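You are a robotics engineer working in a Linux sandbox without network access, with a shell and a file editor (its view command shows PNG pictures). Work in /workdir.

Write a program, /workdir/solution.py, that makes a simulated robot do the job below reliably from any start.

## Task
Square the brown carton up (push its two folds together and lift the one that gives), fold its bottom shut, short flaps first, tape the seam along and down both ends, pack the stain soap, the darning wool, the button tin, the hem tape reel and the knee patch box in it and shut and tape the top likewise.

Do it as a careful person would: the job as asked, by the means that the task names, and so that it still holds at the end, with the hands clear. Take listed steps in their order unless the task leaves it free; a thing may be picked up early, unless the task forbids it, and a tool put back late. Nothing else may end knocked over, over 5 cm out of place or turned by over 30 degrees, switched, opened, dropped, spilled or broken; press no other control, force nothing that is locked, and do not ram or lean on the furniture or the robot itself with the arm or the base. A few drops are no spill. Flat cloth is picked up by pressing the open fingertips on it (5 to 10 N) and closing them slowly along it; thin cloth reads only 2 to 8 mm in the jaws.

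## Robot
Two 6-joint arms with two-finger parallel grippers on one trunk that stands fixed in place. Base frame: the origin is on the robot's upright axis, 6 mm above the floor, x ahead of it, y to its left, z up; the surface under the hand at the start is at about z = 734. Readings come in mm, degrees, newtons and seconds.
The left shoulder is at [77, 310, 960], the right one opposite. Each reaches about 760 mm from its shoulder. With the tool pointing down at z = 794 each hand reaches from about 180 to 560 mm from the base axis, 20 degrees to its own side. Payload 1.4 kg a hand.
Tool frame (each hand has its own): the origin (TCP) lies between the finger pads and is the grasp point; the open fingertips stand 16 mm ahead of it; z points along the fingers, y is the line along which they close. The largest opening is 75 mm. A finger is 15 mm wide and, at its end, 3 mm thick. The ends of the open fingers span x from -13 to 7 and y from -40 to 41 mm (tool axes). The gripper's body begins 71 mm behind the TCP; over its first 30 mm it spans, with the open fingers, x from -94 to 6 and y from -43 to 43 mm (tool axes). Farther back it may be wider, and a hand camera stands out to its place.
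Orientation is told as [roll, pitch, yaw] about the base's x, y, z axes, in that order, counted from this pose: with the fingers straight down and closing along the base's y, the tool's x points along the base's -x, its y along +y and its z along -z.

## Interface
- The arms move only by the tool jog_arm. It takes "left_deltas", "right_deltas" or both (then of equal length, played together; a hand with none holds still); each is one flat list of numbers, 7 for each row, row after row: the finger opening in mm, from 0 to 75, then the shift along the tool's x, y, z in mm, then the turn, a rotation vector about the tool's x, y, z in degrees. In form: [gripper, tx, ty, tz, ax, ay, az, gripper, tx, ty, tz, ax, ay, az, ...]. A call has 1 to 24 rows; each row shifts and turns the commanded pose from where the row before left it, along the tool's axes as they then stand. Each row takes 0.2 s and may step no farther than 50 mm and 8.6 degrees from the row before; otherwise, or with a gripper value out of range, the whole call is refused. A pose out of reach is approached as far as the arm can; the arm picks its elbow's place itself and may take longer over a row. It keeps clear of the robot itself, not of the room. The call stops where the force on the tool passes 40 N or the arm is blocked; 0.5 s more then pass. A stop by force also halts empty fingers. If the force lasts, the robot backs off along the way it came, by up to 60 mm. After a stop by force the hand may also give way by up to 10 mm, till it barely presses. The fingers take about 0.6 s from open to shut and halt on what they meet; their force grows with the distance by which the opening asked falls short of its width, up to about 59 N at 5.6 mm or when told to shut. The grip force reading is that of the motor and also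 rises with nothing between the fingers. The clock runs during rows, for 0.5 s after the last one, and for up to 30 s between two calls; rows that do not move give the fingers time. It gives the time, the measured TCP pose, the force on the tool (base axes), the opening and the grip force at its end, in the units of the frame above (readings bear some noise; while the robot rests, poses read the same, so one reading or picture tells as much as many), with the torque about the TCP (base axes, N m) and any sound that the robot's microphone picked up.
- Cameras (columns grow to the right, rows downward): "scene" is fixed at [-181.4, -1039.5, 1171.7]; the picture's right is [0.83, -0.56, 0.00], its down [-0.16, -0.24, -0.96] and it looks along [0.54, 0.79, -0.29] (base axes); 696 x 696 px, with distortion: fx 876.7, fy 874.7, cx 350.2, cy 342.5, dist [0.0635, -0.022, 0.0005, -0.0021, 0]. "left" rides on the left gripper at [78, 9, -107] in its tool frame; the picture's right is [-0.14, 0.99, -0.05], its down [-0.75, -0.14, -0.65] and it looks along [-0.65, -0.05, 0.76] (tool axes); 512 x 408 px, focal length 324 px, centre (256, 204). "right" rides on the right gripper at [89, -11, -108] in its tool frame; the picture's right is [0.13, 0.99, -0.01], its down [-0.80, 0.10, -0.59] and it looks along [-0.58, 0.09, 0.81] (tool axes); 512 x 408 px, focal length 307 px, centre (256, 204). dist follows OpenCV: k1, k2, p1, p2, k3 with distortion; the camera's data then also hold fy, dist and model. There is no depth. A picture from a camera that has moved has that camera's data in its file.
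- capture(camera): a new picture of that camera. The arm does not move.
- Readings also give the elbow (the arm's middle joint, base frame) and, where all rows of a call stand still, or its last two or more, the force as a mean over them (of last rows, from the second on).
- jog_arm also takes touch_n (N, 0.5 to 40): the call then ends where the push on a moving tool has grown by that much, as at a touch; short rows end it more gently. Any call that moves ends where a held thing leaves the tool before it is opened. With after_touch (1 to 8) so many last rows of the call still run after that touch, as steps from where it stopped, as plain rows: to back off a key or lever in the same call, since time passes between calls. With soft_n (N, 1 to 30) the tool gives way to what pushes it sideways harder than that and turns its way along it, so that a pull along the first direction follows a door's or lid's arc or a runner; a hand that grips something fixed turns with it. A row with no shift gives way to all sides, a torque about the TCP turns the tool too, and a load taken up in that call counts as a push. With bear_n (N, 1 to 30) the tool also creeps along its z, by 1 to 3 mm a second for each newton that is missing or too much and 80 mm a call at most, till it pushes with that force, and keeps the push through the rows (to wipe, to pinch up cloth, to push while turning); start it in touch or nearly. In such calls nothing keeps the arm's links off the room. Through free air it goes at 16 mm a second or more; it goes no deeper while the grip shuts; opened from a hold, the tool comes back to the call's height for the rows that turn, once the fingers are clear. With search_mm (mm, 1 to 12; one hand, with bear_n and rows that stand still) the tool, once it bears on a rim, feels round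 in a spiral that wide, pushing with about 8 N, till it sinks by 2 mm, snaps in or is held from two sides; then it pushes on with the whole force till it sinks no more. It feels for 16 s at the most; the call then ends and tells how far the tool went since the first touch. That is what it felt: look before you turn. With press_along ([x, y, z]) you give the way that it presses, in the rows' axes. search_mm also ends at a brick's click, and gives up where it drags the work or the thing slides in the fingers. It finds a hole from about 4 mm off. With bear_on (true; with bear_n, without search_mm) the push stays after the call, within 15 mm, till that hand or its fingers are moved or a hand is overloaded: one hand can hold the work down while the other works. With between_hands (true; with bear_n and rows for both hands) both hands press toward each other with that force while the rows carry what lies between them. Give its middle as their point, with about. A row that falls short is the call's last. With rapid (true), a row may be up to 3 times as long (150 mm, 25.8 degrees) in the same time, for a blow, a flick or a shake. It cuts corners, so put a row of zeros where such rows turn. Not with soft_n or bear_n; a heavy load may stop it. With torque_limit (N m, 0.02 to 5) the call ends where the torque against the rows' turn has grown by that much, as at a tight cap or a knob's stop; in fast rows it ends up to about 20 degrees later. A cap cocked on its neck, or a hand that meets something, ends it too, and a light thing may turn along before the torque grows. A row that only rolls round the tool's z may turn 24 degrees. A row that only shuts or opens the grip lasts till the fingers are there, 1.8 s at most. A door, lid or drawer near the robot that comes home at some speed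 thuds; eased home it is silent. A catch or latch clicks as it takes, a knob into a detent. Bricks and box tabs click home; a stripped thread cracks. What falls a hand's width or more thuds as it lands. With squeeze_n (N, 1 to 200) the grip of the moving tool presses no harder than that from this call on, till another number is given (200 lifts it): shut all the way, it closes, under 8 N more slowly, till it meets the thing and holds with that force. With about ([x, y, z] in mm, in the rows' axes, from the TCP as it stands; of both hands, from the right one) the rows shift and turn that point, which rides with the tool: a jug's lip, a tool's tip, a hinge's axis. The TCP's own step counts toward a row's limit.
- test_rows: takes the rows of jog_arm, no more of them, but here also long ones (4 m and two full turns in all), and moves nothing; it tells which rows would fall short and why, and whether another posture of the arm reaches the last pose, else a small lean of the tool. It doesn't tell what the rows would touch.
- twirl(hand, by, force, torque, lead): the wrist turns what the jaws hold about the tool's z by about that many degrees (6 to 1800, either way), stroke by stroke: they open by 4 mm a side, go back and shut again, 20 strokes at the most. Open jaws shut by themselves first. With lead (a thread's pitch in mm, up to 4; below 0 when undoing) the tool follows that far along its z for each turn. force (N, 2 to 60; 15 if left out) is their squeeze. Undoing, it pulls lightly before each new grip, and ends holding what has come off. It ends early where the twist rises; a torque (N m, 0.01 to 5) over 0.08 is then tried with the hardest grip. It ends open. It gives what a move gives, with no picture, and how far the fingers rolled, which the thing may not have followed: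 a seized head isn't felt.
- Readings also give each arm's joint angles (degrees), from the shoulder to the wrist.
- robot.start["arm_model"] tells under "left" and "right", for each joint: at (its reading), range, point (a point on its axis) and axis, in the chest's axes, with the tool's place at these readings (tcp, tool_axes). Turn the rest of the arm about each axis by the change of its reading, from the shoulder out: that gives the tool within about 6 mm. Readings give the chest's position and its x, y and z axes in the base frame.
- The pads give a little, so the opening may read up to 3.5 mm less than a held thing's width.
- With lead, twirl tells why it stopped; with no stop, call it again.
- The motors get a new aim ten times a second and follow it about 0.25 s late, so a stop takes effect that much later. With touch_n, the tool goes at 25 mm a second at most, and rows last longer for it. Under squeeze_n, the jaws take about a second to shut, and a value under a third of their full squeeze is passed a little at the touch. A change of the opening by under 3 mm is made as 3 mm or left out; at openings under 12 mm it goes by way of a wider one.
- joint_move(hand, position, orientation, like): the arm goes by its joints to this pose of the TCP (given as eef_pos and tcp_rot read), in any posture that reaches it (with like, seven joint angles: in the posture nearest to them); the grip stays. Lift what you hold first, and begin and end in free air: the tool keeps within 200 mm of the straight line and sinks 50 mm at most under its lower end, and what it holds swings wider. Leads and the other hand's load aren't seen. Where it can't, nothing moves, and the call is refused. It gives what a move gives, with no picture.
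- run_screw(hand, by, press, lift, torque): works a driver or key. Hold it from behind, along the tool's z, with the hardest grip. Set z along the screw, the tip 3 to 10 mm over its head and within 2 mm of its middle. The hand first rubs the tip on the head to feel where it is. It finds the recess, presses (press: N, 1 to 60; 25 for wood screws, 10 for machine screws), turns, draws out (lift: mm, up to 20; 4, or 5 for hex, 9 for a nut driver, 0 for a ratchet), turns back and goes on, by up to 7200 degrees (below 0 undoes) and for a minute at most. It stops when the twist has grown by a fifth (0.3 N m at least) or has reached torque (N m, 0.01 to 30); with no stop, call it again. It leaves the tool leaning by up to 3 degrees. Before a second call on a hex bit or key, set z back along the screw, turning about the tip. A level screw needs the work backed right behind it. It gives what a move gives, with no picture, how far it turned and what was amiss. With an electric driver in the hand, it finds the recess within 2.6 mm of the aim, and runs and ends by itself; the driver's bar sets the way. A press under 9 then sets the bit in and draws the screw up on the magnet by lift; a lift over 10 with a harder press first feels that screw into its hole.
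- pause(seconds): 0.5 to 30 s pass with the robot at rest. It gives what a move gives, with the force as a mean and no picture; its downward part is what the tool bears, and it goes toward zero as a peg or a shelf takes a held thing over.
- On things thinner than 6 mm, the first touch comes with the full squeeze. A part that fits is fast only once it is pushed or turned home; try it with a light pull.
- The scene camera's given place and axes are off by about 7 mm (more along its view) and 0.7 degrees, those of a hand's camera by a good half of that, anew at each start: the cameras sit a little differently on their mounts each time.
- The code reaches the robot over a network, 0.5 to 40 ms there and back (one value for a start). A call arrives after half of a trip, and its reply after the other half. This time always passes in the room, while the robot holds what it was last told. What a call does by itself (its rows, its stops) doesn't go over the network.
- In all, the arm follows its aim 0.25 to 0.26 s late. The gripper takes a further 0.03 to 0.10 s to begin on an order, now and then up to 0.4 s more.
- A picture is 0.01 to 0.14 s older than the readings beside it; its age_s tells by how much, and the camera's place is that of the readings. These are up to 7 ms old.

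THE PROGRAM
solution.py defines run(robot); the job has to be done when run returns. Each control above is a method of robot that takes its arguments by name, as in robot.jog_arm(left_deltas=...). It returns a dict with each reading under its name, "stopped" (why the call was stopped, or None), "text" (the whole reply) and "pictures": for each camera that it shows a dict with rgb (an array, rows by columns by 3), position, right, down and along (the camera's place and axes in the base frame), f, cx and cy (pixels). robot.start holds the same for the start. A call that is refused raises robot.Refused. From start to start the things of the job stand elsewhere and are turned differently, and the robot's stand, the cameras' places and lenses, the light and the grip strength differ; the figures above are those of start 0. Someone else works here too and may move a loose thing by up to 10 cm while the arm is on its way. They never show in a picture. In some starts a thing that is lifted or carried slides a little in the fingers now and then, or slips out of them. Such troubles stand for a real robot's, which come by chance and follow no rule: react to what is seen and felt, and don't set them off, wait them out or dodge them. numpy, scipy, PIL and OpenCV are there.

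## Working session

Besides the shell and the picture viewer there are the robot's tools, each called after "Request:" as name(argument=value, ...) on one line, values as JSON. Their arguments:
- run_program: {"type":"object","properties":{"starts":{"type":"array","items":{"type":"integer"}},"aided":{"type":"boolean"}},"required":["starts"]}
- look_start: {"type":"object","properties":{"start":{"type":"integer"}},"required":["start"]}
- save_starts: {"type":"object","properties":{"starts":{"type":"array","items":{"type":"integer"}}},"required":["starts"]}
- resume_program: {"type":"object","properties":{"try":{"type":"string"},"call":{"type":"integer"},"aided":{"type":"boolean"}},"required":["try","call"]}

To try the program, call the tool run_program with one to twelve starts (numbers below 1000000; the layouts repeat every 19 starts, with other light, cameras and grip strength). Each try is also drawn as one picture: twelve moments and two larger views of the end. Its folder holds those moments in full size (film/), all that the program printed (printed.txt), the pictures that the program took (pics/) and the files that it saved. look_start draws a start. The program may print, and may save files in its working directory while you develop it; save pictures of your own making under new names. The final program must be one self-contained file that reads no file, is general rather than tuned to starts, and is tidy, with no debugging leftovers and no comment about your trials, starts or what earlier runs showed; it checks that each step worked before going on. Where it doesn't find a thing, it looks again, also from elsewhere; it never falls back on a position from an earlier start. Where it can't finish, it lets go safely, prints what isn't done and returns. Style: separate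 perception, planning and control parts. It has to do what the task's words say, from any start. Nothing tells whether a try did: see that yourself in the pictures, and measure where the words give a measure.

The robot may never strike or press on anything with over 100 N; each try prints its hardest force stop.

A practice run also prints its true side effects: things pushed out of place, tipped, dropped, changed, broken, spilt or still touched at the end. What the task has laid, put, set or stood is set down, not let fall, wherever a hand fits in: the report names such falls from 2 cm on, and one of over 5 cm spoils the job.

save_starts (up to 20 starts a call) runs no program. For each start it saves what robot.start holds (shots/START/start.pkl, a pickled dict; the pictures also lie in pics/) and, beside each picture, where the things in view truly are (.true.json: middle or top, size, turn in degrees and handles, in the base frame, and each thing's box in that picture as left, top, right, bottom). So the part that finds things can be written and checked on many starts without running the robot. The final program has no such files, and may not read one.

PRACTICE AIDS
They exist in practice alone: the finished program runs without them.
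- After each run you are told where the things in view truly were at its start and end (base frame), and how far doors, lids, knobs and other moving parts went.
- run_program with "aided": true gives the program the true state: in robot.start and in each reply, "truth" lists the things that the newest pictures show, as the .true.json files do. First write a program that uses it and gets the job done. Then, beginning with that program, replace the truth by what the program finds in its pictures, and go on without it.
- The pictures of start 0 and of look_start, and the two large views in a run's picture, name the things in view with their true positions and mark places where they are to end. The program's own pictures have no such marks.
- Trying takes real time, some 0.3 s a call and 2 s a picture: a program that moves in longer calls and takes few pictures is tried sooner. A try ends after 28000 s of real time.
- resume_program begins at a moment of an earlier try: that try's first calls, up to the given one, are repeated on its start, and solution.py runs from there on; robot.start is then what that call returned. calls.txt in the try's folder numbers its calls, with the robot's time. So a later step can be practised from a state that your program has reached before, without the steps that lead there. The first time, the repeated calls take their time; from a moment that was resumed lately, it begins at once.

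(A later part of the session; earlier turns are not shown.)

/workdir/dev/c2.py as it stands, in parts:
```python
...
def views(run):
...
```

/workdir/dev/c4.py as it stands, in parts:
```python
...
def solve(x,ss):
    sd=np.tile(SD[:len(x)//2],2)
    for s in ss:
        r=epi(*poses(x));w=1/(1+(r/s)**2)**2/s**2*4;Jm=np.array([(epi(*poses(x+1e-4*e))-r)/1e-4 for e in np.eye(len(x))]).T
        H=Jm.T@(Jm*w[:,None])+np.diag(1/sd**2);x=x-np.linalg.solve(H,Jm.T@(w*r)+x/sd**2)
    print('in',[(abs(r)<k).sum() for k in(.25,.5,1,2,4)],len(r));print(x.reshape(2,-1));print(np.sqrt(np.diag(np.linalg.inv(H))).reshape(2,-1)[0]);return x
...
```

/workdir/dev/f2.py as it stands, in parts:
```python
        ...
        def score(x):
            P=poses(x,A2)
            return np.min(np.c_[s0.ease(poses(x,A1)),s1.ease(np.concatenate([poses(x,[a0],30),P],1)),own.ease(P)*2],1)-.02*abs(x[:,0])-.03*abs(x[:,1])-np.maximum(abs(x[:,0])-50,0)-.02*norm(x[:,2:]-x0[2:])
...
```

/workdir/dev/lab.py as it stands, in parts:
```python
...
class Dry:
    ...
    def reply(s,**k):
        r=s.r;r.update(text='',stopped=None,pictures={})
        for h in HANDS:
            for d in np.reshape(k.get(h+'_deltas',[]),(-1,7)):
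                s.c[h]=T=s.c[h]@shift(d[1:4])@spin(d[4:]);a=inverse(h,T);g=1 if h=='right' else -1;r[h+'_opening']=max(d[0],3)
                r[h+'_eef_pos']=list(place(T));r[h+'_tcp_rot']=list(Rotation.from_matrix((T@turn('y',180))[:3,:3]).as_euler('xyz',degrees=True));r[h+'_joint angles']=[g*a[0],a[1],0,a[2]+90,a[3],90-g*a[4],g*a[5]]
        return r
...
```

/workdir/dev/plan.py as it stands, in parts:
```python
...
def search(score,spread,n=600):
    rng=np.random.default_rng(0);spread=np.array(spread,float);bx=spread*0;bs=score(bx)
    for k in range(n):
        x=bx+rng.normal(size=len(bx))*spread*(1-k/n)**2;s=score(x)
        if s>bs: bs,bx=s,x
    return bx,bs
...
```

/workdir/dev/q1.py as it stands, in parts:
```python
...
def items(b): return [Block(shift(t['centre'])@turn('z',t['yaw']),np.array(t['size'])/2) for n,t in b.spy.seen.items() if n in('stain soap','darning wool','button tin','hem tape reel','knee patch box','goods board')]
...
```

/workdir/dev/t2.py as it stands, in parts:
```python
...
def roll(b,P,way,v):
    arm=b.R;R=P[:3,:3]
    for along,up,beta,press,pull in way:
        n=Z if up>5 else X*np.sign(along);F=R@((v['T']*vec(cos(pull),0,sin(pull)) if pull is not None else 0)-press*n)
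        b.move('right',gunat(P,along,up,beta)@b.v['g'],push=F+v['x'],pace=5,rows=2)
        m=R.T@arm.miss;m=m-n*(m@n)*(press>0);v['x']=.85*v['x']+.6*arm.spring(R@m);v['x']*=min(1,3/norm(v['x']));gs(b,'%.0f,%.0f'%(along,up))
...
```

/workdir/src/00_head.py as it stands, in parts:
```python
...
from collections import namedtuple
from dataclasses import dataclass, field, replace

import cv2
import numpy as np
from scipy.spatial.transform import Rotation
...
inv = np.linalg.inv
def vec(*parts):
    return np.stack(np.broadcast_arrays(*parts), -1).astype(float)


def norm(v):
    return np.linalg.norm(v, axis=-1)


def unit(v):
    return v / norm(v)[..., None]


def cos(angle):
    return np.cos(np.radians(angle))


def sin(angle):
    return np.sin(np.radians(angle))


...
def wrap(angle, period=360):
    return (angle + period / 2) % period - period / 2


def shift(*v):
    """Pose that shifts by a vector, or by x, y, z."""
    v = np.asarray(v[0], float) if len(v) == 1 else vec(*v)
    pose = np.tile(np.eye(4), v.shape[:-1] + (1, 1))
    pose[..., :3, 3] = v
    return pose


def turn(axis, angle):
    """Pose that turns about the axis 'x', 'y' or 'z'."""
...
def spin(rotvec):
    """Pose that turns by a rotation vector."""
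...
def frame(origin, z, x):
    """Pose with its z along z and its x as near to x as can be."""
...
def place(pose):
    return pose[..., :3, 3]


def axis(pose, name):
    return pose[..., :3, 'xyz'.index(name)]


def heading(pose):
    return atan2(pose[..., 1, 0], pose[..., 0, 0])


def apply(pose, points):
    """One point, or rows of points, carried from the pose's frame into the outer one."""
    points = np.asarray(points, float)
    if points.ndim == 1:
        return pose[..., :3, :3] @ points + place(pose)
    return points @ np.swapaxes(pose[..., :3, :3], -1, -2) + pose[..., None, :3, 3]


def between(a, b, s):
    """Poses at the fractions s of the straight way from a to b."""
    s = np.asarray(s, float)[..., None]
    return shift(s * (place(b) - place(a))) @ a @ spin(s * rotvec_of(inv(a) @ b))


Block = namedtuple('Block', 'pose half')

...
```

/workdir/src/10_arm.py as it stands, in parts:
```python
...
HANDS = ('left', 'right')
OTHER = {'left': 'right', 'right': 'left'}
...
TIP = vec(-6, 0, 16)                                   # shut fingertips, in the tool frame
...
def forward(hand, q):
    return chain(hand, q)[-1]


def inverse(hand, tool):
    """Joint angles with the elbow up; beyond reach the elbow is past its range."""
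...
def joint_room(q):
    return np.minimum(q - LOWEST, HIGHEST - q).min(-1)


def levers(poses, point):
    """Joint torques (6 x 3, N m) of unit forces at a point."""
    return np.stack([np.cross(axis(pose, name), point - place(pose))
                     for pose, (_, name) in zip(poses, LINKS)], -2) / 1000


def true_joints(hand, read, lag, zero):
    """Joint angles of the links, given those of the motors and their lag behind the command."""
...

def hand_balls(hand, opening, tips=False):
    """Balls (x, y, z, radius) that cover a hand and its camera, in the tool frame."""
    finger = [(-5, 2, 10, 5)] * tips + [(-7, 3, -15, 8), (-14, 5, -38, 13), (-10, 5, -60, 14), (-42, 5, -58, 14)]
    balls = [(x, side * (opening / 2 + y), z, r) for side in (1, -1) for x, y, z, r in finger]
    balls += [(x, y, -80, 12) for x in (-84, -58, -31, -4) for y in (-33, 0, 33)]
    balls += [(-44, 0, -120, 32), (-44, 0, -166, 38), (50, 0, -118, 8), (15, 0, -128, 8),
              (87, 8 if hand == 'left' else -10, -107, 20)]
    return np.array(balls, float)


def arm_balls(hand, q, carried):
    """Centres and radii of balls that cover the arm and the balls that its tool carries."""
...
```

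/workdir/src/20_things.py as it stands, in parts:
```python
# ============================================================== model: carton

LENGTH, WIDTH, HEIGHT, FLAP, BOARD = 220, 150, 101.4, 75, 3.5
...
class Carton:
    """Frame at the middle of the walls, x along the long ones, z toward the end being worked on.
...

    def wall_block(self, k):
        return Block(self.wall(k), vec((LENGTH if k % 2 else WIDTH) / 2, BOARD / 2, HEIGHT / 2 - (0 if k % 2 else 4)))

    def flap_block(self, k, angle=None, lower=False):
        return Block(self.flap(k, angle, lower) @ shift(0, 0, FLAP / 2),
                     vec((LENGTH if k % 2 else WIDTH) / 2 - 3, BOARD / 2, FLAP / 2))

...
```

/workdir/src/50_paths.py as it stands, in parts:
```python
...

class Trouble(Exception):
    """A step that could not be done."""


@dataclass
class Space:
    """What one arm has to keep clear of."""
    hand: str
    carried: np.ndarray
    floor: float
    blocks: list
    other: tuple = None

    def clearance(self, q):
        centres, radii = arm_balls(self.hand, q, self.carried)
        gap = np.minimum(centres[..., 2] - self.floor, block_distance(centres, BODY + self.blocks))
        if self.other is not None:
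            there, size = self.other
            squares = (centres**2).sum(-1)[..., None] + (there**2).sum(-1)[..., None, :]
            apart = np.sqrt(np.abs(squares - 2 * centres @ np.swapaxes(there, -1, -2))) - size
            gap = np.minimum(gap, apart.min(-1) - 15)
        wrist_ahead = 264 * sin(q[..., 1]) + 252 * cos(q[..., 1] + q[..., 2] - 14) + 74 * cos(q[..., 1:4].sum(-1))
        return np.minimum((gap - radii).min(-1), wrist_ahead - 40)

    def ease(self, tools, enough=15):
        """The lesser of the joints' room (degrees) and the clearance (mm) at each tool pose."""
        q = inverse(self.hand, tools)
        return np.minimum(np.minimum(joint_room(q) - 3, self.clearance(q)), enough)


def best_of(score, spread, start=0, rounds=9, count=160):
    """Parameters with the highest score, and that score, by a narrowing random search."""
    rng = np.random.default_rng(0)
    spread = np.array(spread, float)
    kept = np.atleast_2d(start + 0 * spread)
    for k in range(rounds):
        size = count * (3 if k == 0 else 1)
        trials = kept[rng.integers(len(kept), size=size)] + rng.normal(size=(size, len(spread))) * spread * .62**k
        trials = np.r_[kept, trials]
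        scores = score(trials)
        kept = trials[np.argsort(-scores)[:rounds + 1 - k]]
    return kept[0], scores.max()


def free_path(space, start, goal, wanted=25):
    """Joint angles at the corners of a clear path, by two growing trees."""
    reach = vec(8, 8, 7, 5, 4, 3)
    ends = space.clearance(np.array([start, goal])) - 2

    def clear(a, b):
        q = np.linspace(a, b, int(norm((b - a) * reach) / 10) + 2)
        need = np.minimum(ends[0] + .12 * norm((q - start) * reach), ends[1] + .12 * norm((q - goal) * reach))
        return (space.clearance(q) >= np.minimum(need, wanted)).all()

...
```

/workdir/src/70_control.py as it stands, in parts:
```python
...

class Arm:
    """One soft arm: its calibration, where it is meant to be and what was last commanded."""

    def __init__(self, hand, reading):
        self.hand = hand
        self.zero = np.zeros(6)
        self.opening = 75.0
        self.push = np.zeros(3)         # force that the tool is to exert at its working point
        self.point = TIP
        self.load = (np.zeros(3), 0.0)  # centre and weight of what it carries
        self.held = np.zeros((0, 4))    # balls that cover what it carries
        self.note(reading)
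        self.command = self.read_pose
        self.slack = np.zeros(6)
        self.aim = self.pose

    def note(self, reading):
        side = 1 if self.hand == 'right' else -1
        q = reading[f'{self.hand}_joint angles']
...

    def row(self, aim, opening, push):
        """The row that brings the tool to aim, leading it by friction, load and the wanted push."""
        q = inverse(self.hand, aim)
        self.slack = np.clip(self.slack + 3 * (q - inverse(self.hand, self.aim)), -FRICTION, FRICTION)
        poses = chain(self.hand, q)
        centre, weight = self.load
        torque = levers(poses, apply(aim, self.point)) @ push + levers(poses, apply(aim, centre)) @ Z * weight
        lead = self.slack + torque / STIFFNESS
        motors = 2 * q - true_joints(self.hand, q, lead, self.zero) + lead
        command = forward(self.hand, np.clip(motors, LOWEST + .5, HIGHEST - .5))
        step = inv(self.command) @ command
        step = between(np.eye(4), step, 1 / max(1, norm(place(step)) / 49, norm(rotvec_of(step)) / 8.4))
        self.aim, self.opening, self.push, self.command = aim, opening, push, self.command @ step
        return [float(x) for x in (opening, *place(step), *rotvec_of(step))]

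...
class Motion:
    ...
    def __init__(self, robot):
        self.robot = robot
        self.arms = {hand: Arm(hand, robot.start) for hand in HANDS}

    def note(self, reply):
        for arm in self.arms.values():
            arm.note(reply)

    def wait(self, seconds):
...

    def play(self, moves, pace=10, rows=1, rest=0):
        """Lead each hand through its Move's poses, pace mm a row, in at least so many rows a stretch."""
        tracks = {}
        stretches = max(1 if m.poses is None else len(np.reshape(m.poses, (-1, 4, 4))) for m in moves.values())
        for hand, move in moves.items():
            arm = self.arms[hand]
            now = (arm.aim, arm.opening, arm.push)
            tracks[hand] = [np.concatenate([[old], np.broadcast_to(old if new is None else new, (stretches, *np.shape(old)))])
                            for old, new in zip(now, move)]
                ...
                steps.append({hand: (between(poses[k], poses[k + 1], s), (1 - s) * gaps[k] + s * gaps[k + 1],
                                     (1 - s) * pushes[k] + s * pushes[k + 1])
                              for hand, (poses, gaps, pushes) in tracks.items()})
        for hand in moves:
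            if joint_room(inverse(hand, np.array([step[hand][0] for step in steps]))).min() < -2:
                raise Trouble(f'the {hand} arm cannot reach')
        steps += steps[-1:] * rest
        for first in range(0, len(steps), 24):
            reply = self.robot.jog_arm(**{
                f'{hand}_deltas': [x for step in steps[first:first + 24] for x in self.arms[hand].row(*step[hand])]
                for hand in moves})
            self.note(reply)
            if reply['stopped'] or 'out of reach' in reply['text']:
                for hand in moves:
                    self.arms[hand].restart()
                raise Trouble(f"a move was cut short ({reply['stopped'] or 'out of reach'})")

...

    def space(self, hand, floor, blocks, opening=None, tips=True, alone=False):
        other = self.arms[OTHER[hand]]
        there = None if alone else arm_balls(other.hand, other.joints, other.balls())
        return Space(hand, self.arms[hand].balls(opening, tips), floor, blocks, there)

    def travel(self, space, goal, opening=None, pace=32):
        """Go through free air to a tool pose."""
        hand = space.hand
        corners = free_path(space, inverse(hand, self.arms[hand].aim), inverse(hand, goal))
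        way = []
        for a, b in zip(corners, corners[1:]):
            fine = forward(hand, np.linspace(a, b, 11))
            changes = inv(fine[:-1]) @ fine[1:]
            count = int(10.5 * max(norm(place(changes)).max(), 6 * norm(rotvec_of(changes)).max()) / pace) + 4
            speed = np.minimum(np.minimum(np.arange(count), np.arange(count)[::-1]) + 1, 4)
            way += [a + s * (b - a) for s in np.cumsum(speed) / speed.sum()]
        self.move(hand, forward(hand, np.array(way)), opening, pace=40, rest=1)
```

```bash
cd /workdir; mkdir -p old; cp -r src old/src1; cp dev/lab.py old/lab1.py
python3 - <<'E'
s=open('src/00_head.py').read()
s=s.replace("from dataclasses import dataclass, field, replace\n","from dataclasses import dataclass, field, replace\nfrom functools import cached_property\nfrom itertools import product\n")
i=s.index("Block = namedtuple")
s=s[:i]+'''def level(pose, height=None):
    """The pose without its lean, at its own height or another."""
    return shift(*place(pose)[:2], pose[2, 3] if height is None else height) @ turn('z', heading(pose))


def over(value, limit):
    return np.maximum(value - limit, 0)


Block = namedtuple('Block', 'pose half paint drum', defaults=(None, False))
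CORNERS = np.array(list(product((-1, 1), repeat=3)))


def corners_of(blocks):
    return np.concatenate([apply(block.pose, CORNERS * block.half) for block in blocks], -2)


def block_distance(points, blocks):
    """Signed distance from each point to the nearest block; a drum is round about its z."""
    nearest = np.full(points.shape[:-1], np.inf)
    for pose, half, _, drum in blocks:
        own = np.abs((points - place(pose)[..., None, :]) @ pose[..., :3, :3])
        d = vec(norm(own[..., :2]), own[..., 2]) - half[1:] if drum else own - half
        nearest = np.minimum(nearest, norm(np.maximum(d, 0)) + np.minimum(d.max(-1), 0))
    return nearest


def best_of(score, spread, start=0, rounds=8, count=120):
    """Parameters with the highest score, and that score, by a narrowing random search."""
    rng = np.random.default_rng(0)
    spread = np.array(spread, float)
    kept = np.atleast_2d(start + 0 * spread)
    for k in range(rounds):
        size = count * (3 if k == 0 else 1)
        trials = kept[rng.integers(len(kept), size=size)] + rng.normal(size=(size, len(spread))) * spread * .62**k
        trials = np.r_[kept, trials]
        scores = score(trials)
        kept = trials[np.argsort(-scores)[:rounds + 1 - k]]
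    return kept[0], scores.max()


class Trouble(Exception):
    """A step that could not be done."""
'''
open('src/00_head.py','w').write(s)
s=open('src/50_paths.py').read()
s=s.replace('''class Trouble(Exception):
    """A step that could not be done."""


''','')
s=s[:s.index('def best_of')]+s[s.index('def free_path'):]
s=s.replace("""        q = inverse(self.hand, tools)
        return np.minimum(np.minimum(joint_room(q) - 3, self.clearance(q)), enough)
""","""        q = inverse(self.hand, tools)
        return np.minimum(np.minimum(joint_room(q) - 3, self.clearance(q)), enough)

    def least(self, *tools, enough=12):
        \"\"\"For each trial, along the first axis, the least ease of all its poses.\"\"\"
        return np.min([self.ease(poses, enough).reshape(len(poses), -1).min(1) for poses in tools], 0)
""")
open('src/50_paths.py','w').write(s)

s=open('src/20_things.py').read()
s=s.replace("model: carton","model: things")
s=s.replace("vec((LENGTH if k % 2 else WIDTH) / 2, BOARD / 2, HEIGHT / 2 - (0 if k % 2 else 4)))","half, 'card')").replace("    def wall_block(self, k):\n","    def wall_block(self, k):\n        half = vec(LENGTH, BOARD, HEIGHT) / 2 if k % 2 else vec(WIDTH, BOARD, HEIGHT - 8) / 2\n").replace("BOARD / 2, FLAP / 2))","BOARD / 2, FLAP / 2), 'card')")
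s+='''
    def moved(self, pose):
        return replace(self, pose=pose)

    def other_end(self):
        """The same carton, told from its other end."""
        def mirrored(angles):
            return angles[2], angles[1], angles[0], angles[3]
        return Carton(self.pose @ turn('y', 180), 180 - self.corner, mirrored(self.lower), mirrored(self.upper))

    @property
    def left_fold(self):
        """While it lies on its side: frame under the left fold, x to the right fold, z up."""
        along, up = LENGTH / 2 + WIDTH / 2 * cos(self.corner), BOARD + WIDTH / 2 * sin(self.corner)
        return self.pose @ turn('x', -90) @ shift(-along, 0, -up)

    def lying(self, left_fold, corner):
        carton = replace(self, pose=np.eye(4), corner=corner)
        return carton.moved(left_fold @ inv(carton.left_fold))

    @property
    def lid(self):
        """Frame on the middle of the shut long flaps, x along the seam toward the robot."""
        return self.pose @ shift(0, 0, (HEIGHT + BOARD) / 2) @ turn('z', 180 * (self.pose[..., 0, 0] > 0))


# The tape gun lies on its side: x runs from the handle to the roller, z up.
HANDLE, ROLL, ROLLER = vec(-93.5, -17.2, 0), vec(38.5, 7.5, 0), vec(141.5, -50.5, 0)
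ROLLER_RADIUS, GUN_WEIGHT = 12, 4.4
GUN, TRAY = 'tape gun', 'tray'
GOODS = ('stain soap', 'darning wool', 'button tin', 'hem tape reel', 'knee patch box')
SHAPES = {
    GUN: [Block(shift(HANDLE), vec(60, 10, 17), 'red'), Block(shift(ROLL), vec(55, 55, 24), 'tape', True),
          Block(shift(ROLL), vec(38, 38, 25), 'red', True), Block(shift(ROLLER), vec(12, 12, 26), None, True),
          Block(shift(112, -12, 0), vec(24, 26, 29))],
    TRAY: [Block(np.eye(4), vec(145, 95, 3), 'wood')],
    'stain soap': [Block(np.eye(4), vec(75, 45, 28) / 2, 'yellow')],
    'darning wool': [Block(np.eye(4), vec(80, 50, 40) / 2, 'purple')],
    'button tin': [Block(np.eye(4), vec(54, 54, 27) / 2, 'teal', True)],
    'hem tape reel': [Block(np.eye(4), vec(50, 50, 28) / 2, 'white', True)],
    'knee patch box': [Block(np.eye(4), vec(70, 45, 22) / 2, 'green')],
}


@dataclass(frozen=True)
class Thing:
    """A rigid thing; the goods are gripped across their y."""
    name: str
    pose: np.ndarray

    @property
    def half(self):
        return np.max([block.half for block in SHAPES[self.name]], 0)

    def moved(self, pose):
        return replace(self, pose=pose)

    def blocks(self):
        return [block._replace(pose=self.pose @ block.pose) for block in SHAPES[self.name]]

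    def balls(self):
        """Balls that roughly fill the thing."""
        balls = []
        for pose, half, _, drum in self.blocks():
            radius = min(half.min(), 14)
            ring = np.arange(0, 360, 60)
            spots = np.r_[vec(cos(ring), sin(ring), 1), vec(sin(ring), cos(ring), -1)] if drum else CORNERS
            centres = apply(pose, np.unique((spots * (half - radius) / 2).round() * 2, axis=0))
            balls += [(*centre, radius) for centre in centres]
        return np.array(balls)


@dataclass
class Scene:
    """Where everything is believed to be, and where the work is done."""
    floor: float
    carton: Carton
    things: dict
    line: float = field(init=False)     # y at which the standing carton is worked on
    backdrop: Block = field(init=False)

    def __post_init__(self):
        self.line = np.clip(self.carton.pose[1, 3], -250, -170)
        far = max(650, corners_of(self.carton.blocks())[:, 0].max())
        self.backdrop = Block(shift(far, 0, self.floor) @ turn('y', 25) @ shift(200, 0, 0), vec(200, 900, 330))

    def blocks(self, without=None):
        """All but the carton."""
        return [self.backdrop] + [block for name, thing in self.things.items() if name != without
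                                  for block in thing.blocks()]

    def standing(self, carton, x, y, yaw):
        """The carton upright on the table at that place."""
        carton = carton.moved(shift(x, y, 0) @ turn('z', yaw))
        return carton.moved(shift(0, 0, self.floor - corners_of(carton.blocks())[:, 2].min()) @ carton.pose)
'''
open('src/20_things.py','w').write(s)
E
cat > src/30_cameras.py <<'E'
# ============================================================== perception: cameras

@dataclass(eq=False)
class View:
    """A hand camera's picture, with the arm as it stood."""
    hand: str
    rgb: np.ndarray
    focal: float
    centre: np.ndarray
    joints: np.ndarray
    mount: np.ndarray
    opening: float
    other: tuple

    @cached_property
    def pose(self):
        return forward(self.hand, self.joints) @ self.mount

    def project(self, points):
        """Columns and rows of points in the picture."""
        own = (points - place(self.pose)) @ self.pose[:3, :3]
        return self.centre + self.focal * own[..., :2] / np.maximum(own[..., 2:], 1)

    def rays(self, pixels):
        return unit(np.c_[(pixels - self.centre) / self.focal, np.ones(len(pixels))])

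    def corrected(self, errors):
        return replace(self, joints=self.joints + errors[..., :6], mount=remount(self.mount, errors))


def remount(mount, errors):
    """An arm's errors are six joint zeros, then the shift and turn of its camera."""
    return shift(errors[..., 6:9]) @ mount @ spin(errors[..., 9:])


def shared_rays(views):
    """For each feature found in two pictures: both pictures' numbers and its ray in each."""
    sift = cv2.SIFT_create(nfeatures=700, contrastThreshold=.015)
    greys = [cv2.cvtColor(view.rgb, cv2.COLOR_RGB2GRAY) for view in views]
    masks = {}
    for hand in HANDS:
        usual = np.percentile([grey for grey, view in zip(greys, views) if view.hand == hand], 70, axis=0)
        masks[hand] = cv2.erode(np.uint8(usual > .55 * np.percentile(usual, 70)), np.ones((9, 9)))
    found, pairs = [], []
    for i, (view, grey) in enumerate(zip(views, greys)):
        spots, looks = sift.detectAndCompute(grey, masks[view.hand])
        if len(spots) < 5:
            continue
        rays = view.rays(np.array([spot.pt for spot in spots]) - .25)
        looks = np.sqrt(looks / looks.sum(1, keepdims=True))
        for j, their_rays, their_looks in found:
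            unlike = 1 - looks @ their_looks.T
            nearest, ranked = unlike.argmin(1), np.partition(unlike, 1, axis=1)
            sure = (ranked[:, 0] < .6 * ranked[:, 1]) & (unlike.argmin(0)[nearest] == np.arange(len(rays)))
            pairs += [(i, j, a, b) for a, b in zip(rays[sure], their_rays[nearest[sure]])]
        found.append((i, rays, looks))
    if len(pairs) < 200:
        raise Trouble('the pictures show too little to calibrate the arms')
    return map(np.array, zip(*pairs))


def calibrate(views):
    """Each arm's errors, such that the rays to the same feature meet."""
    first, second, first_rays, second_rays = shared_rays(views)

    def misses(errors):
        poses = np.array([view.corrected(errors[HANDS.index(view.hand)]).pose for view in views])
        a = np.einsum('nij,nj->ni', poses[first, :3, :3], first_rays)
        b = np.einsum('nij,nj->ni', poses[second, :3, :3], second_rays)
        base = place(poses)[second] - place(poses)[first]
        across = np.cross(base, a)
        return views[0].focal * (across * b).sum(1) / np.hypot(norm(across), norm(np.cross(base, b)))

    usual = np.tile([1.5] * 6 + [3] * 3 + [.3] * 3, 2)
    errors = np.zeros((2, 12))
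    for scale in (30, 20, 15, 10, 7, 5, 4, 3, 3, 2, 2, 2, 1.5, 1.5, 1, 1):
        miss = misses(errors)
        slopes = np.array([misses(errors + 1e-4 * step) - miss for step in np.eye(24).reshape(24, 2, 12)]) / 1e-4
        weighted = slopes * (2 / scale / (1 + (miss / scale)**2))**2
        errors -= np.linalg.solve(weighted @ slopes.T + np.diag(usual**-2),
                                  weighted @ miss + errors.ravel() / usual**2).reshape(2, 12)
    if (np.abs(misses(errors)) < 1).mean() < .3:
        raise Trouble('the calibration does not fit the pictures')
    return dict(zip(HANDS, errors))
E
```

```text
(no output)
```

```bash
cd /workdir; python3 - <<'E'
s=open('src/00_head.py').read()
a=s.index("    nearest = np.full(points.shape[:-1], np.inf)");b=s.index("def best_of")
s=s[:a]+'''    x, y, z = np.ascontiguousarray(np.moveaxis(points, -1, 0), np.float32)
    nearest = np.full(x.shape, np.inf, np.float32)
    for pose, half, _, drum in blocks:
        back = np.moveaxis(np.float32(inv(pose)), (-2, -1), (0, 1))[..., None]
        u, v, w = (np.abs(a * x + b * y + c * z + d) for a, b, c, d in back[:3])
        if drum:
            u, v = np.sqrt(u * u + v * v), 0 * v
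        u, v, w = u - float(half[0]), v - float(half[1]), w - float(half[2])
        outside = np.sqrt(over(u, 0)**2 + over(v, 0)**2 + over(w, 0)**2)
        nearest = np.minimum(nearest, outside + np.minimum(np.maximum(np.maximum(u, v), w), 0))
    return nearest


'''+s[b:]
open('src/00_head.py','w').write(s)
s=open('src/10_arm.py').read()
s=s.replace("def hand_balls(hand, opening, tips=False):","def hand_balls(hand, opening):").replace("[(-5, 2, 10, 5)] * tips + [(-7,","[(-3, 1, 11, 4), (-7,").replace("(87, 8 if hand == 'left' else -10, -107, 20)","(85, 8 if hand == 'left' else -8, -108, 20)")
open('src/10_arm.py','w').write(s)
s=open('src/50_paths.py').read()
s=s.replace("    other: tuple = None\n","    other: tuple = None\n\n    def besides(self, blocks):\n        return replace(self, blocks=self.blocks + blocks)\n")
open('src/50_paths.py','w').write(s)

s=open('src/70_control.py').read()
s=s.replace("        self.aim = self.pose\n\n    def note","        self.aim = self.pose\n        self.told_mount = self.mount = inv(self.read_pose) @ told_pose(reading['pictures'][hand])\n\n    def note",1)
s=s.replace("class Arm:\n",'''def told_pose(picture):
    return frame(picture['position'], picture['along'], picture['right'])


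class Arm:
''')
s=s.replace("""        self.point = TIP
        self.load = (np.zeros(3), 0.0)  # centre and weight of what it carries
        self.held = np.zeros((0, 4))    # balls that cover what it carries
""","""        self.point = TIP
        self.held = None                # the thing that it carries, in the tool frame
        self.weight = 0.0
""")
a=s.index("    def balls(self");b=s.index("    def row(self")
s=s[:a]+'''    def balls(self, opening):
        own = hand_balls(self.hand, opening)
        return own if self.held is None else np.r_[own, self.held.balls()]

    def correct(self, errors):
        self.zero, self.mount = self.zero + errors[:6], remount(self.mount, errors)
        self.aim = forward(self.hand, inverse(self.hand, self.aim) + errors[:6])

'''+s[b:]
s=s.replace("""        centre, weight = self.load
        torque = levers(poses, apply(aim, self.point)) @ push + levers(poses, apply(aim, centre)) @ Z * weight
""","""        torque = levers(poses, apply(aim, self.point)) @ push
        if self.held is not None:
            torque += levers(poses, place(aim @ self.held.pose)) @ Z * self.weight
""")
s=s.replace("for hand in HANDS}\n\n    def note(self, reply):\n","for hand in HANDS}\n        self.heard = ''\n\n    def note(self, reply):\n        self.heard += reply['text'].partition('heard')[2]\n")
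s=s.replace("rows=1, rest=0):","rows=1, rest=0, **options):").replace("self.robot.jog_arm(**{","self.robot.jog_arm(**options, **{")
a=s.index("    def space(self");b=s.index("    def travel(self")
s=s[:a]+'''    def other_arm(self, hand):
        other = self.arms[OTHER[hand]]
        return arm_balls(other.hand, other.joints, other.balls(other.opening))

    def view(self, hand):
        arm = self.arms[hand]
        picture = self.robot.capture(camera=hand)['pictures'][hand]
        read = inverse(hand, told_pose(picture) @ inv(arm.told_mount))
        return View(hand, np.uint8(picture['rgb']), picture['f'], vec(picture['cx'], picture['cy']) - .5,
                    true_joints(hand, read, arm.lag, arm.zero), arm.mount, arm.gap, self.other_arm(hand))

'''+s[b:]
open('src/70_control.py','w').write(s)
E
cat > src/55_plans.py <<'E'
# ============================================================== planning: looking

PARKED = {'left': vec(5, -20, 10, 70, 0, 0), 'right': vec(-25, -20, 10, 70, 0, 0)}
TABLE_AT_MOST = 770
WHOLE_FINGERS, BUT_TIPS, BUT_PADS = 20, 0, -30


def room(scene, hand, opening, keep=WHOLE_FINGERS, without=None):
    """Space of a hand at work, without the carton; keep tells how much of the fingers must stay clear."""
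    balls = hand_balls(hand, opening)
    return Space(hand, balls[balls[:, 2] < keep], scene.floor, scene.blocks(without))


def settle(score, spread, start, what, at_least=-6, **search):
    x, best = best_of(score, spread, np.array(start, float), **search)
    if best < at_least:
        raise Trouble(f'no posture was found to {what}')
    return x


def pointing(azimuth, pitch, roll=0):
    return turn('z', azimuth) @ turn('y', 90 + pitch) @ turn('z', roll)


def unseen_space(hand):
    """What is safe before anything has been seen: well above the table and near the robot."""
    return Space(hand, hand_balls(hand, 75), TABLE_AT_MOST + 80, [Block(shift(900, 0, 900), vec(260, 900, 500))])


def survey_postures(space, mount, start, count, seed):
    """Postures as unlike as can be from which the camera sees the table, in a short order."""
    hand = space.hand
    q = np.random.default_rng(seed).uniform((-55, -35, -50, -30, -60, -100), (55, 50, 45, 82, 60, 100), (12000, 6))
    camera = forward(hand, q) @ mount
    sight = axis(camera @ turn('x', -12), 'z')
    distance = (place(camera)[:, 2] - TABLE_AT_MOST) / np.maximum(-sight[:, 2], .01)
    seen = place(camera) + distance[:, None] * sight
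    fit = ((distance < 480) & (sight[:, 2] < -.5) & (np.abs(seen[:, 0] - 530) < 140) & (place(camera)[:, 0] > 150)
           & (np.abs(seen[:, 1] - (0 if hand == 'left' else -230)) < (220 if hand == 'left' else 340)))
    q = q[fit]
    q = q[space.clearance(q) > 40]
    chosen = [q[0]]
    while len(chosen) < count:
        chosen.append(q[norm((q[:, None] - chosen) / q.std(0)).min(1).argmax()])
    ordered = [start]
    while chosen:
        ordered.append(chosen.pop(np.abs(chosen - ordered[-1]).sum(1).argmin()))
    return forward(hand, np.array(ordered[1:]))


def plan_look(space, mount, target, azimuth, elevation, distance):
    """Tool pose whose camera sees the target past the fingers, from about that direction."""
    def tool(x):
        sight = shift(target) @ pointing(180 + x[..., 0], x[..., 1], x[..., 2]) @ shift(0, 0, -x[..., 3])
        return sight @ turn('x', 14) @ inv(mount)

    def score(x):
        off = (x[:, [0, 1, 3]] - (azimuth, elevation, distance)) / (12 / cos(elevation), 8, distance / 12)
        return space.ease(tool(x), 20) - (off**2).sum(1) - np.abs(inverse(space.hand, tool(x))[:, 5]) / 30

    starts = [(azimuth, elevation, roll, distance) for roll in range(0, 360, 45)]
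    return tool(settle(score, (20, 10, 25, 30), starts, 'look', -25, rounds=6))


def way_out(space, pose, direction, steps):
    """Poses, one after another, that draw the fingertips away in a direction, turning the hand as needed."""
    way = [pose]
    for step in steps:
        def moved(x, tip=apply(way[-1], TIP), step=step):
            return shift(tip + step * direction + x[..., :3]) @ spin(x[..., 3:]) @ shift(-tip) @ way[-1]

        def score(x):
            cost = .15 * norm(x[:, :3]) + .2 * norm(x[:, 3:]) + np.abs(x[:, :3] @ direction)
            return space.ease(moved(x), 10) - cost

        way.append(moved(best_of(score, vec(1, 1, 1, .5, .5, .5) * step / 5, rounds=6, count=80)[0]))
    return np.array(way)


# ============================================================== planning: the carton

FORK, WIDE_FORK = 45, 70
LEDGE_CORNER = vec(5, -3, 16)
OUTER_TIP, INNER_TIP = TIP - Y * WIDE_FORK / 2, TIP + Y * (FORK / 2 + 1.5)
DOWN = frame(0 * Z, -Z, -Y)
SIDEWAYS, LENGTHWAYS = (425, -88), (463, 171)       # x and heading of the standing carton


def plan_ledge(scene):
    """The left fingertips beside the strip of the lower long flap that the upper layer leaves bare."""
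    space = room(scene, 'left', 0, BUT_PADS).besides(scene.carton.blocks())

    def tool(x, y, z):
        return scene.carton.left_fold @ shift(124, y, z) @ pointing(*x.T) @ shift(-LEDGE_CORNER)

    def score(x):
        ease = space.least(tool(x, -140, 0), tool(x, -128, 4), enough=5)
        return ease - np.abs(x - (14, 42, 90)) @ (.08, .15, .3) - over(8, x[:, 0])

    x = settle(score, (10, 6, 5), (14, 42, 90), 'hold the flat carton down')
    return lambda y, z: tool(x, y, z)


def plan_lift(scene):
    """The right hand's outer finger as a ramp under the right fold, near the held flap."""
    space = room(scene, 'right', WIDE_FORK, BUT_PADS)

    def tool(x, corner, out=0, up=0):
        at = shift(LENGTH + (WIDTH - 3) * cos(corner) + out, -100, 1.5 + (WIDTH - 3) * sin(corner) + up)
        return scene.carton.left_fold @ at @ turn('y', x[..., 0]) @ DOWN @ turn('y', x[..., 1]) @ shift(-OUTER_TIP)

    def score(x):
        return space.least(tool(x[:, None], vec(0, 25, 50), 14), enough=8) - np.abs(x - (35, 0)) @ (.3, .2)

    x = settle(score, (10, 10), (35, 0), 'lift the fold')
    return lambda *where: tool(x, *where)


def plan_squaring(scene):
    """Both hands on the folds, as functions of the corner's angle; the carton slides into the open meanwhile."""
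    carton, start = scene.carton, scene.carton.left_fold
    nearby = corners_of([block for name in (TRAY, *GOODS) for block in scene.things[name].blocks()])
    for slide in range(50, 131, 20):
        goal = shift(490, min(start[1, 3] - slide, -40), start[2, 3]) @ turn('z', -86)
        if block_distance(nearby, carton.lying(goal, 135).blocks()).min() > 40:
            break

    def fold(corner):
        return between(start, goal, np.interp(corner, (35, 90), (0, 1)))

    def left(x, corner, out=0, up=0):
        lean = np.maximum(x[..., 0], np.interp(corner, (45, 100), (12, 50)))
        at = fold(corner) @ shift(-3 - out, 0, 1 + up)
        return at @ turn('y', -lean) @ DOWN @ turn('y', x[..., 1]) @ shift(-TIP)

    def right(x, corner, out=0, up=0):
        behind = (FORK + 1.5) / cos(20) - np.interp(corner, (0, 100, 135), (0, 3, 12))
        at = fold(corner) @ shift(LENGTH + WIDTH * cos(corner) + out - behind, 0, 2 * BOARD + WIDTH * sin(corner) + up)
        return at @ turn('y', 20) @ DOWN @ turn('y', x[..., 1]) @ shift(-INNER_TIP)

    def choose(hand, tool, opening, last):
        space = room(scene, hand, opening, BUT_PADS)
        corners = np.linspace(carton.corner, last, 6)
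        x = settle(lambda x: space.least(tool(x[:, None], corners), tool(x, corners[0], 15))
                   - np.abs(x - (12, 0)) @ (.2, .1), (10, 20), (12, 0), 'push the folds together', rounds=5)
        return lambda *where: tool(x, *where)

    return choose('left', left, 0, 108), choose('right', right, FORK, 138), carton.lying(goal, 82)


def plan_standing(scene):
    """Way in, and way of the right hand that stands the carton up by its upper long flap, over the far edge."""
    carton = scene.carton
    stood = scene.standing(carton, SIDEWAYS[0], scene.line, SIDEWAYS[1])
    edge = shift(apply(inv(carton.pose) @ carton.flap(3, lower=True), (0, 0, FLAP)))
    raised = np.arange(0, 91, 6.)
    course = between(level(carton.pose @ edge), level(stood.pose @ edge), np.interp(raised, (0, 60), (0, 1)))
    lift = shift(0, 0, np.interp(raised, (0, 10, 55, 63), (0, 14, 14, -2)))
    rolling = carton.moved(lift @ course @ turn('x', 90 - raised) @ inv(edge))
    space = room(scene, 'right', 20)

    def pinch(x, roll):
        return shift(x[..., 2], 0, 42) @ turn('y', 180 + x[..., 3]) @ turn('z', roll) @ shift(-TIP)

    def way(x, roll):
        bend = x[..., 0] + (x[..., 1] - x[..., 0]) * np.interp(raised, (0, 60, 90), (0, .42, 1))
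        return rolling.flap(1, bend) @ pinch(x, roll)

    def score(x):
        cost = np.abs(x[:, :4] - (-15, 0, -10, 0)) @ (.15, .6, .2, .1)
        return space.least(way(x[:, None], 180 * (x[:, 4:] > 0))[:, ::3], enough=8) - cost + 8

    x = settle(score, (8, 5, 5, 10, 1), (-28, 8, -10, 0, 0), 'stand the carton up')
    poses = way(x, 180 * (x[4] > 0))
    astride = shift(apply(carton.flap(1), (x[2], 0, 58)) - place(poses[0])) @ poses[0]
    lying = room(scene, 'right', 60).besides(carton.blocks())
    return way_out(lying, astride, axis(carton.pose, 'z'), (25, 25))[::-1], poses, stood


PINCHED_TO, PRESSED_TO, TUCKED_TO = 57, 125, 149


def fold_gap(angle):
    return np.interp(angle, (PINCHED_TO, PINCHED_TO + 1, PINCHED_TO + 20), (3, 15, 40))


def plan_fold(scene, k):
    """The right hand on a short flap, by the flap's angle: it pinches first, then presses with one finger."""
    carton = scene.carton
    pinched, pressed = np.linspace(carton.upper[k], PINCHED_TO, 3), np.linspace(PINCHED_TO + 8, PRESSED_TO, 5)
    shut, apart = (room(scene, 'right', opening, BUT_TIPS).besides(carton.blocks([k])) for opening in (4, 40))
    flap = replace(room(scene, 'right', 40, BUT_PADS), blocks=[carton.flap_block(k, pressed)])
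    usual = np.r_[0, 0, -PINCHED_TO * axis(carton.flap(k), 'x'), 0]

    def tool(x, angle, out=0, turned_as=None):
        turned_as = angle if turned_as is None else turned_as + 0 * angle
        side = np.where(x[..., 5] > 0, 1, -1)
        axes = carton.flap(k, np.minimum(turned_as, PINCHED_TO)) @ turn('y', 180 + x[..., 1])
        axes = axes @ turn('z', 90 - 90 * side)
        axes = spin(x[..., 2:5] * np.interp(turned_as, (PINCHED_TO, 110), (0, 1))[..., None]) @ axes
        at = place(carton.flap(k, angle) @ shift(x[..., 0], 1.5, 58 + out))
        return shift(at - place(axes)) @ axes @ shift(-TIP) @ shift(0, -side * fold_gap(turned_as) / 2, 0)

    def score(x):
        late = tool(x[:, None], pressed)
        ease = np.min([shut.least(tool(x[:, None], pinched)), apart.least(late, tool(x, pinched[0], 30)),
                       2 * flap.least(late)], 0)
        return ease - np.abs(x[:, :2]) @ (.02, .03) - over(np.abs(x[:, 0]), 45) - .02 * norm((x - usual)[:, 2:5])

    x = settle(score, (25, 25, 15, 15, 25, 1), usual, 'fold a short flap', rounds=9)
    return lambda *where, **more: tool(x, *where, **more)


def plan_tuck(scene, k, opening):
    """The right hand astride a short flap and its wall, by its height above the place where it squeezes them."""
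    carton, half = scene.carton, (180 - TUCKED_TO) / 2
    space = room(scene, 'right', opening, BUT_TIPS)
    space = space.besides([part(j) for j in LONG for part in (carton.flap_block, carton.wall_block)])

    def tool(x, up):
        above = shift(up[..., None] * Z - np.interp(up, (0, 50), (0, 8))[..., None] * axis(carton.wall(k), 'y'))
        at = above @ carton.flap(k, 180 - half) @ shift(x[..., 0], 0, 58 * cos(half))
        return at @ turn('x', x[..., 2]) @ turn('y', x[..., 1]) @ turn('z', 180 * (x[..., 3] > 0)) @ shift(-TIP)

    def score(x):
        return space.least(tool(x[:, None], vec(0, 30, 80))) - np.abs(x[:, :2]).sum(1) * .02 - .03 * x[:, 2]**2

    x = settle(score, (20, 20, 5, 1), (0, 0, 0, 0), 'crease a short flap', rounds=6)
    return lambda *up: tool(x, vec(*up))


def plan_slide(scene, x, y, yaw):
    """Way in, and way of the right hand that slides the standing carton by a long flap to a place and heading."""
    carton, start = scene.carton, place(scene.carton.pose)
    least = wrap(yaw - heading(carton.pose), 180)
    s = np.linspace(0, 1, 9)

    def option(k, by):
        space = room(scene, 'right', 40, BUT_TIPS).besides(carton.blocks([k]))
        course = shift(start + s[:, None] * (vec(x, y, start[2]) - start)) @ turn('z', by * s) @ shift(-start)

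        def pinch(p, out=0):
            at = carton.flap(k, carton.upper[k] + p[..., 2]) @ shift(p[..., 0], 0, 50 + out)
            return at @ turn('y', 180 + p[..., 1]) @ turn('z', 180 * (p[..., 3] > 0)) @ shift(-TIP)

        def score(p):
            on_the_way = joint_room(inverse('right', course[::2] @ pinch(p[:, None], 35 * s[::2]**4))).min(1) - 3
            cost = np.abs(p[:, :2]).sum(1) * .03 + .02 * p[:, 2]**2 + over(np.abs(p[:, 0]), 70) + abs(by) / 40
            return np.minimum(space.least(pinch(p), pinch(p, 35)), on_the_way) - cost

        p, best = best_of(score, (30, 25, 4, 1), rounds=5)
        return best, np.array([pinch(p, 35), pinch(p)]), course @ pinch(p), carton.moved(course[-1] @ carton.pose)

    turns = (least, least - 180 * np.sign(least)) if abs(least) > 60 else (least,)
    best, *plan = max((option(k, by) for k in LONG for by in turns), key=lambda found: found[0])
    if best < -10:
        raise Trouble('no posture was found to slide the carton')
    return plan


def side_flaps(carton):
    """The long flap on each hand's side."""
    return dict(zip(HANDS, sorted(LONG, key=lambda k: -carton.wall(k)[1, 3])))


def plan_long_flap(scene, hand):
    """Shut fingertips on the outside of this hand's long flap, by the flap's angle."""
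    carton = scene.carton
    k, angles = side_flaps(carton)[hand], np.linspace(0, 90, 4)
    outward = axis(carton.wall(k), 'y')
    far_half = Block(frame(place(carton.pose) - 300 * outward, outward, Z), vec(900, 900, 300))
    space = room(scene, hand, 0, BUT_TIPS).besides([far_half, *carton.blocks([k])])
    flap = replace(space, blocks=[carton.flap_block(k, angles)])

    def tool(x, angle, off=0):
        at = shift(apply(carton.flap(k, angle), (0, BOARD / 2 + 1 + off, 60)))
        return at @ spin(x[..., :3]) @ frame(0 * Z, -outward - Z, -Z) @ turn('z', x[..., 3]) @ shift(-TIP)

    def score(x):
        poses = tool(x[:, None], angles)
        return np.minimum(space.least(poses, tool(x, 0, 25), enough=15), 1.5 * flap.least(poses)) - .03 * norm(x[:, :3])

    x = settle(score, (20, 20, 20, 60), (0, 0, 0, 0), 'fold a long flap')
    return lambda *where: tool(x, *where)


def plan_quarter_turn(scene, x, y, yaw, opening):
    """Poses of the carton as its top tips away by 90 degrees, and each hand's grip on its long walls."""
    carton = scene.carton
    leftward = axis(carton.wall(side_flaps(carton)['left']), 'y')
    start = frame(place(carton.pose), Z, np.cross(leftward, Z))
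    s = np.r_[0, np.linspace(0, 1, 9), 1]
    course = between(start, shift(x, y, 0) @ turn('z', wrap(yaw, 180)), s) @ turn('y', 90 * s)
    poses = course @ inv(start) @ carton.pose
    lowest = corners_of(carton.moved(poses).blocks())[..., 2].min(1)
    poses = shift(0, 0, scene.floor - lowest + np.r_[0, [18] * 9, 0]) @ poses

    def grip(hand):
        space = room(scene, hand, opening, BUT_PADS)
        wall = inv(carton.pose) @ carton.wall(side_flaps(carton)[hand])

        def tool(p, off=0):
            at = wall @ shift(0, BOARD / 2 + off + 6 * np.abs(sin(p[..., 1])), -4) @ turn('x', 90)
            return at @ turn('z', p[..., 0]) @ turn('y', p[..., 1]) @ shift(0, 0, -16)

        def score(p):
            ease = np.minimum(space.least(poses[::2] @ tool(p[:, None]), poses[::10] @ tool(p[:, None], 25)),
                              space.besides(carton.blocks()).least(carton.pose @ tool(p)))
            return ease - .05 * np.abs(p[:, 1]) - .3 * over(np.abs(p[:, 1]), 35)

        p = settle(score, (30, 15), list(product(range(0, 360, 60), (-30, 30))), 'turn the carton over', rounds=6)
        return lambda off=0: tool(p, off)

    return poses, {hand: grip(hand) for hand in HANDS}


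# ============================================================== planning: taping

GUN_GRIP = shift(-50, HANDLE[1], -5) @ turn('y', 150)
OFF_END = LENGTH / 2 + BOARD + ROLLER_RADIUS

# The roller's course in the lid's frame: along, up, the gun's lean, the force on the carton and
# the direction in which tape is drawn, if it is. It goes round the corners in the air.
Roll = namedtuple('Roll', 'along up lean press draw', defaults=(None,))
READY = Roll(-150, -5, 24, 0)
UP_FAR_END = [Roll(-140, -38, 20, 0), Roll(-OFF_END, -38, 19, 1), Roll(-OFF_END, -38, 19, 5.5),
              Roll(-OFF_END, -29, 19, 5.5, 90), Roll(-OFF_END, -20, 20, 5.5, 90), Roll(-OFF_END, -10, 21, 5, 90)]
ONTO_LID = [Roll(-OFF_END, 5, 23, 0, 90), Roll(-120, 22, 26, 0, 80), Roll(-108, 24, 28, 0, 45),
            Roll(-103, 12, 30, 2, 0), Roll(-100, 12, 30, 8, 0), Roll(-85, 12, 32, 9, 0), Roll(-70, 12, 34, 9, 0),
            Roll(-70, 12, 34, 9)]
ALONG_SEAM = [Roll(along, 12, 40 + along / 12, 9, 0) for along in (-55, -30, 0, 30, 60, 85, 100)]
DOWN_NEAR_END = [Roll(106, 12, 50, 6, 0), Roll(120, 12, 50, 0, 0), Roll(134, 4, 50, 0, -30), Roll(136, -8, 50, 0, -60),
                 Roll(OFF_END, -12, 50, 2, -90), *(Roll(OFF_END, up, 50, 5.5, -90) for up in (-15, -30, -45))]
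CUTTING = [Roll(OFF_END, -45 - (50 - lean) / 3, lean, 5, -90) for lean in (42, 34, 26, 18)]


def gun_at(lid, roll):
    return lid @ shift(roll.along, 0, roll.up) @ turn('y', roll.lean) @ frame(0 * Z, Y, -Z) @ shift(-ROLLER)


def plan_straddle(scene, gun):
    """The left hand with a fingertip on each long flap, and its opening, by the flaps' angle."""
    carton = scene.carton
    angles = np.linspace(min(carton.upper[1], carton.upper[3]), 90, 3)
    space = room(scene, 'left', 40, BUT_PADS)
    space = space.besides(carton.blocks(range(4)) + [carton.flap_block(k, angles) for k in LONG] + gun.blocks())

    def tool(x, angle, up=0):
        height = 67 * cos(angle) + BOARD / 2 * (sin(angle) - 1) + up
        return carton.lid @ shift(0, 0, height) @ pointing(180 + x[..., 0], x[..., 1]) @ shift(-TIP)

    x = settle(lambda x: space.least(tool(x[:, None], angles), enough=15) - .15 * np.abs(x[:, 0]),
               (10, 10), (-30, 35), 'hold the long flaps down', rounds=6)

    def opening(angle):
        return np.minimum((WIDTH + BOARD * (1 + cos(angle)) - 134 * sin(angle)) / cos(x[0]), 75)

    return lambda *where: tool(x, *where), opening


def beside_seam(lid):
    """The left fingertips on the lid, clear of the passing gun."""
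    return lid @ shift(-40, -58, 0) @ pointing(125, 40) @ shift(-TIP)


# ============================================================== planning: the goods

# Places on the carton's floor: away from the robot, and to the left.
SLOTS = {'stain soap': (-44, -32), 'knee patch box': (44, -32),
         'button tin': (71, 31), 'darning wool': (-1, 31), 'hem tape reel': (-71, 31)}
Pick = namedtuple('Pick', 'hand way grip')


def grip_on(thing, tilt):
    """The tool in a thing's frame, tilted about the line along which it closes."""
    return shift(0, 0, abs(thing.half[2] - 14)) @ turn('y', 180 + tilt) @ shift(2, 0, -9)


def grip_opening(thing, spare):
    return min(2 * thing.half[1] + spare, 75)


def resting(thing, lean, tip):
    """A thing's pose, counted from its place at rest, when it stands tilted on an edge."""
    return shift(0, 0, thing.half[1] * np.abs(sin(lean)) + thing.half[0] * np.abs(sin(tip))) @ spin(vec(lean, tip, 0))


def plan_pick(scene, hand, thing, tilt=None):
    """How a hand takes a thing, with that tilt if one is given; None if it cannot."""
    space = room(scene, hand, grip_opening(thing, 18), without=thing.name).besides(scene.carton.blocks())
    space.floor -= 10
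    space.blocks = [block for block in space.blocks if block.paint != 'wood']

    def grip(x):
        spun = x[..., 2] if SHAPES[thing.name][0].drum else 180 * np.round(x[..., 2] / 180)
        return turn('z', spun), grip_on(thing, x[..., 0] if tilt is None else tilt + 0 * x[..., 0])

    def tool(x):
        spun, held = grip(x)
        return thing.pose @ spun @ turn('x', x[..., 1]) @ held

    def score(x):
        cost = np.abs(x[:, :2]) @ (.03, .25) + over(np.abs(x[:, :2]), (35, 15)).sum(1)
        return space.least(tool(x), shift(0, 0, 30) @ tool(x), enough=8) - cost

    x, best = best_of(score, (15, 6, 120))
    if best < -3:
        return None
    return Pick(hand, way_out(space, tool(x), Z, (35, 40)), grip(x)[1])


def plan_stowing(scene, thing):
    """The right hand's way from a thing's place in the carton up into the open, and the tilt of its grip."""
    carton = scene.carton
    slot = carton.lid @ turn('z', 180) @ shift(*SLOTS[thing.name], 4 - HEIGHT + thing.half[2])
    space = replace(room(scene, 'right', grip_opening(thing, 4), BUT_TIPS), blocks=carton.blocks())

    def tool(x):
        return slot @ resting(thing, x[..., 1], x[..., 2]) @ grip_on(thing, x[..., 0])

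    def score(x):
        return space.least(tool(x), enough=10) - np.abs(x[:, 1:]).sum(1) * .1 - over(np.abs(x[:, 1:]), 10).sum(1)

    x = settle(score, (20, 6, 1), (0, 0, 0), f'put the {thing.name} in the carton')
    return way_out(space, tool(x), Z, (25, 25, 30, 40, 40, 40)), x[0]


def plan_handing_on(scene, thing, pick, tilt):
    """A free place, on the tray or the table, where the left hand can leave a thing for the right one."""
    tray = scene.things[TRAY]
    others = [block for block in scene.blocks(thing.name) if block.paint != 'wood'] + scene.carton.blocks()
    left, right = (Space(hand, hand_balls(hand, grip_opening(thing, 18)), scene.floor - 10, others) for hand in HANDS)

    def spot(x):
        flat = shift(x[..., 0], x[..., 1], 0) @ turn('z', x[..., 2])
        outside = (np.abs(apply(inv(tray.pose) @ flat, CORNERS * thing.half)[..., :2]) - tray.half[:2]).max(-1)
        on_tray = outside.max(-1) < 0
        margin = np.where(on_tray, 8 - outside.max(-1), outside.min(-1))
        return shift(0, 0, scene.floor + on_tray * 2 * tray.half[2] + thing.half[2]) @ flat, margin

    def giving(x):
        return spot(x)[0] @ resting(thing, x[..., 3], x[..., 4]) @ pick.grip

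    def score(x):
        there, margin = spot(x)
        taking = [right.least(there @ turn('z', spun) @ grip_on(thing, tilt), enough=10) for spun in (0, 180)]
        free = block_distance(apply(there, CORNERS * thing.half), others).min(1) - 8
        ease = np.min([left.least(giving(x)), np.max(taking, 0), margin, free], 0)
        return ease - over(350, x[:, 0]) - np.abs(x[:, 3:]).sum(1) * .3

    x = settle(score, (60, 90, 120, 4, 4), (390, -20, 0, 0, 0), f'hand the {thing.name} on', -2, count=300)
    return way_out(left, giving(x), Z, (35, 40)), spot(x)[0]
E
```

```text
(no output)
```

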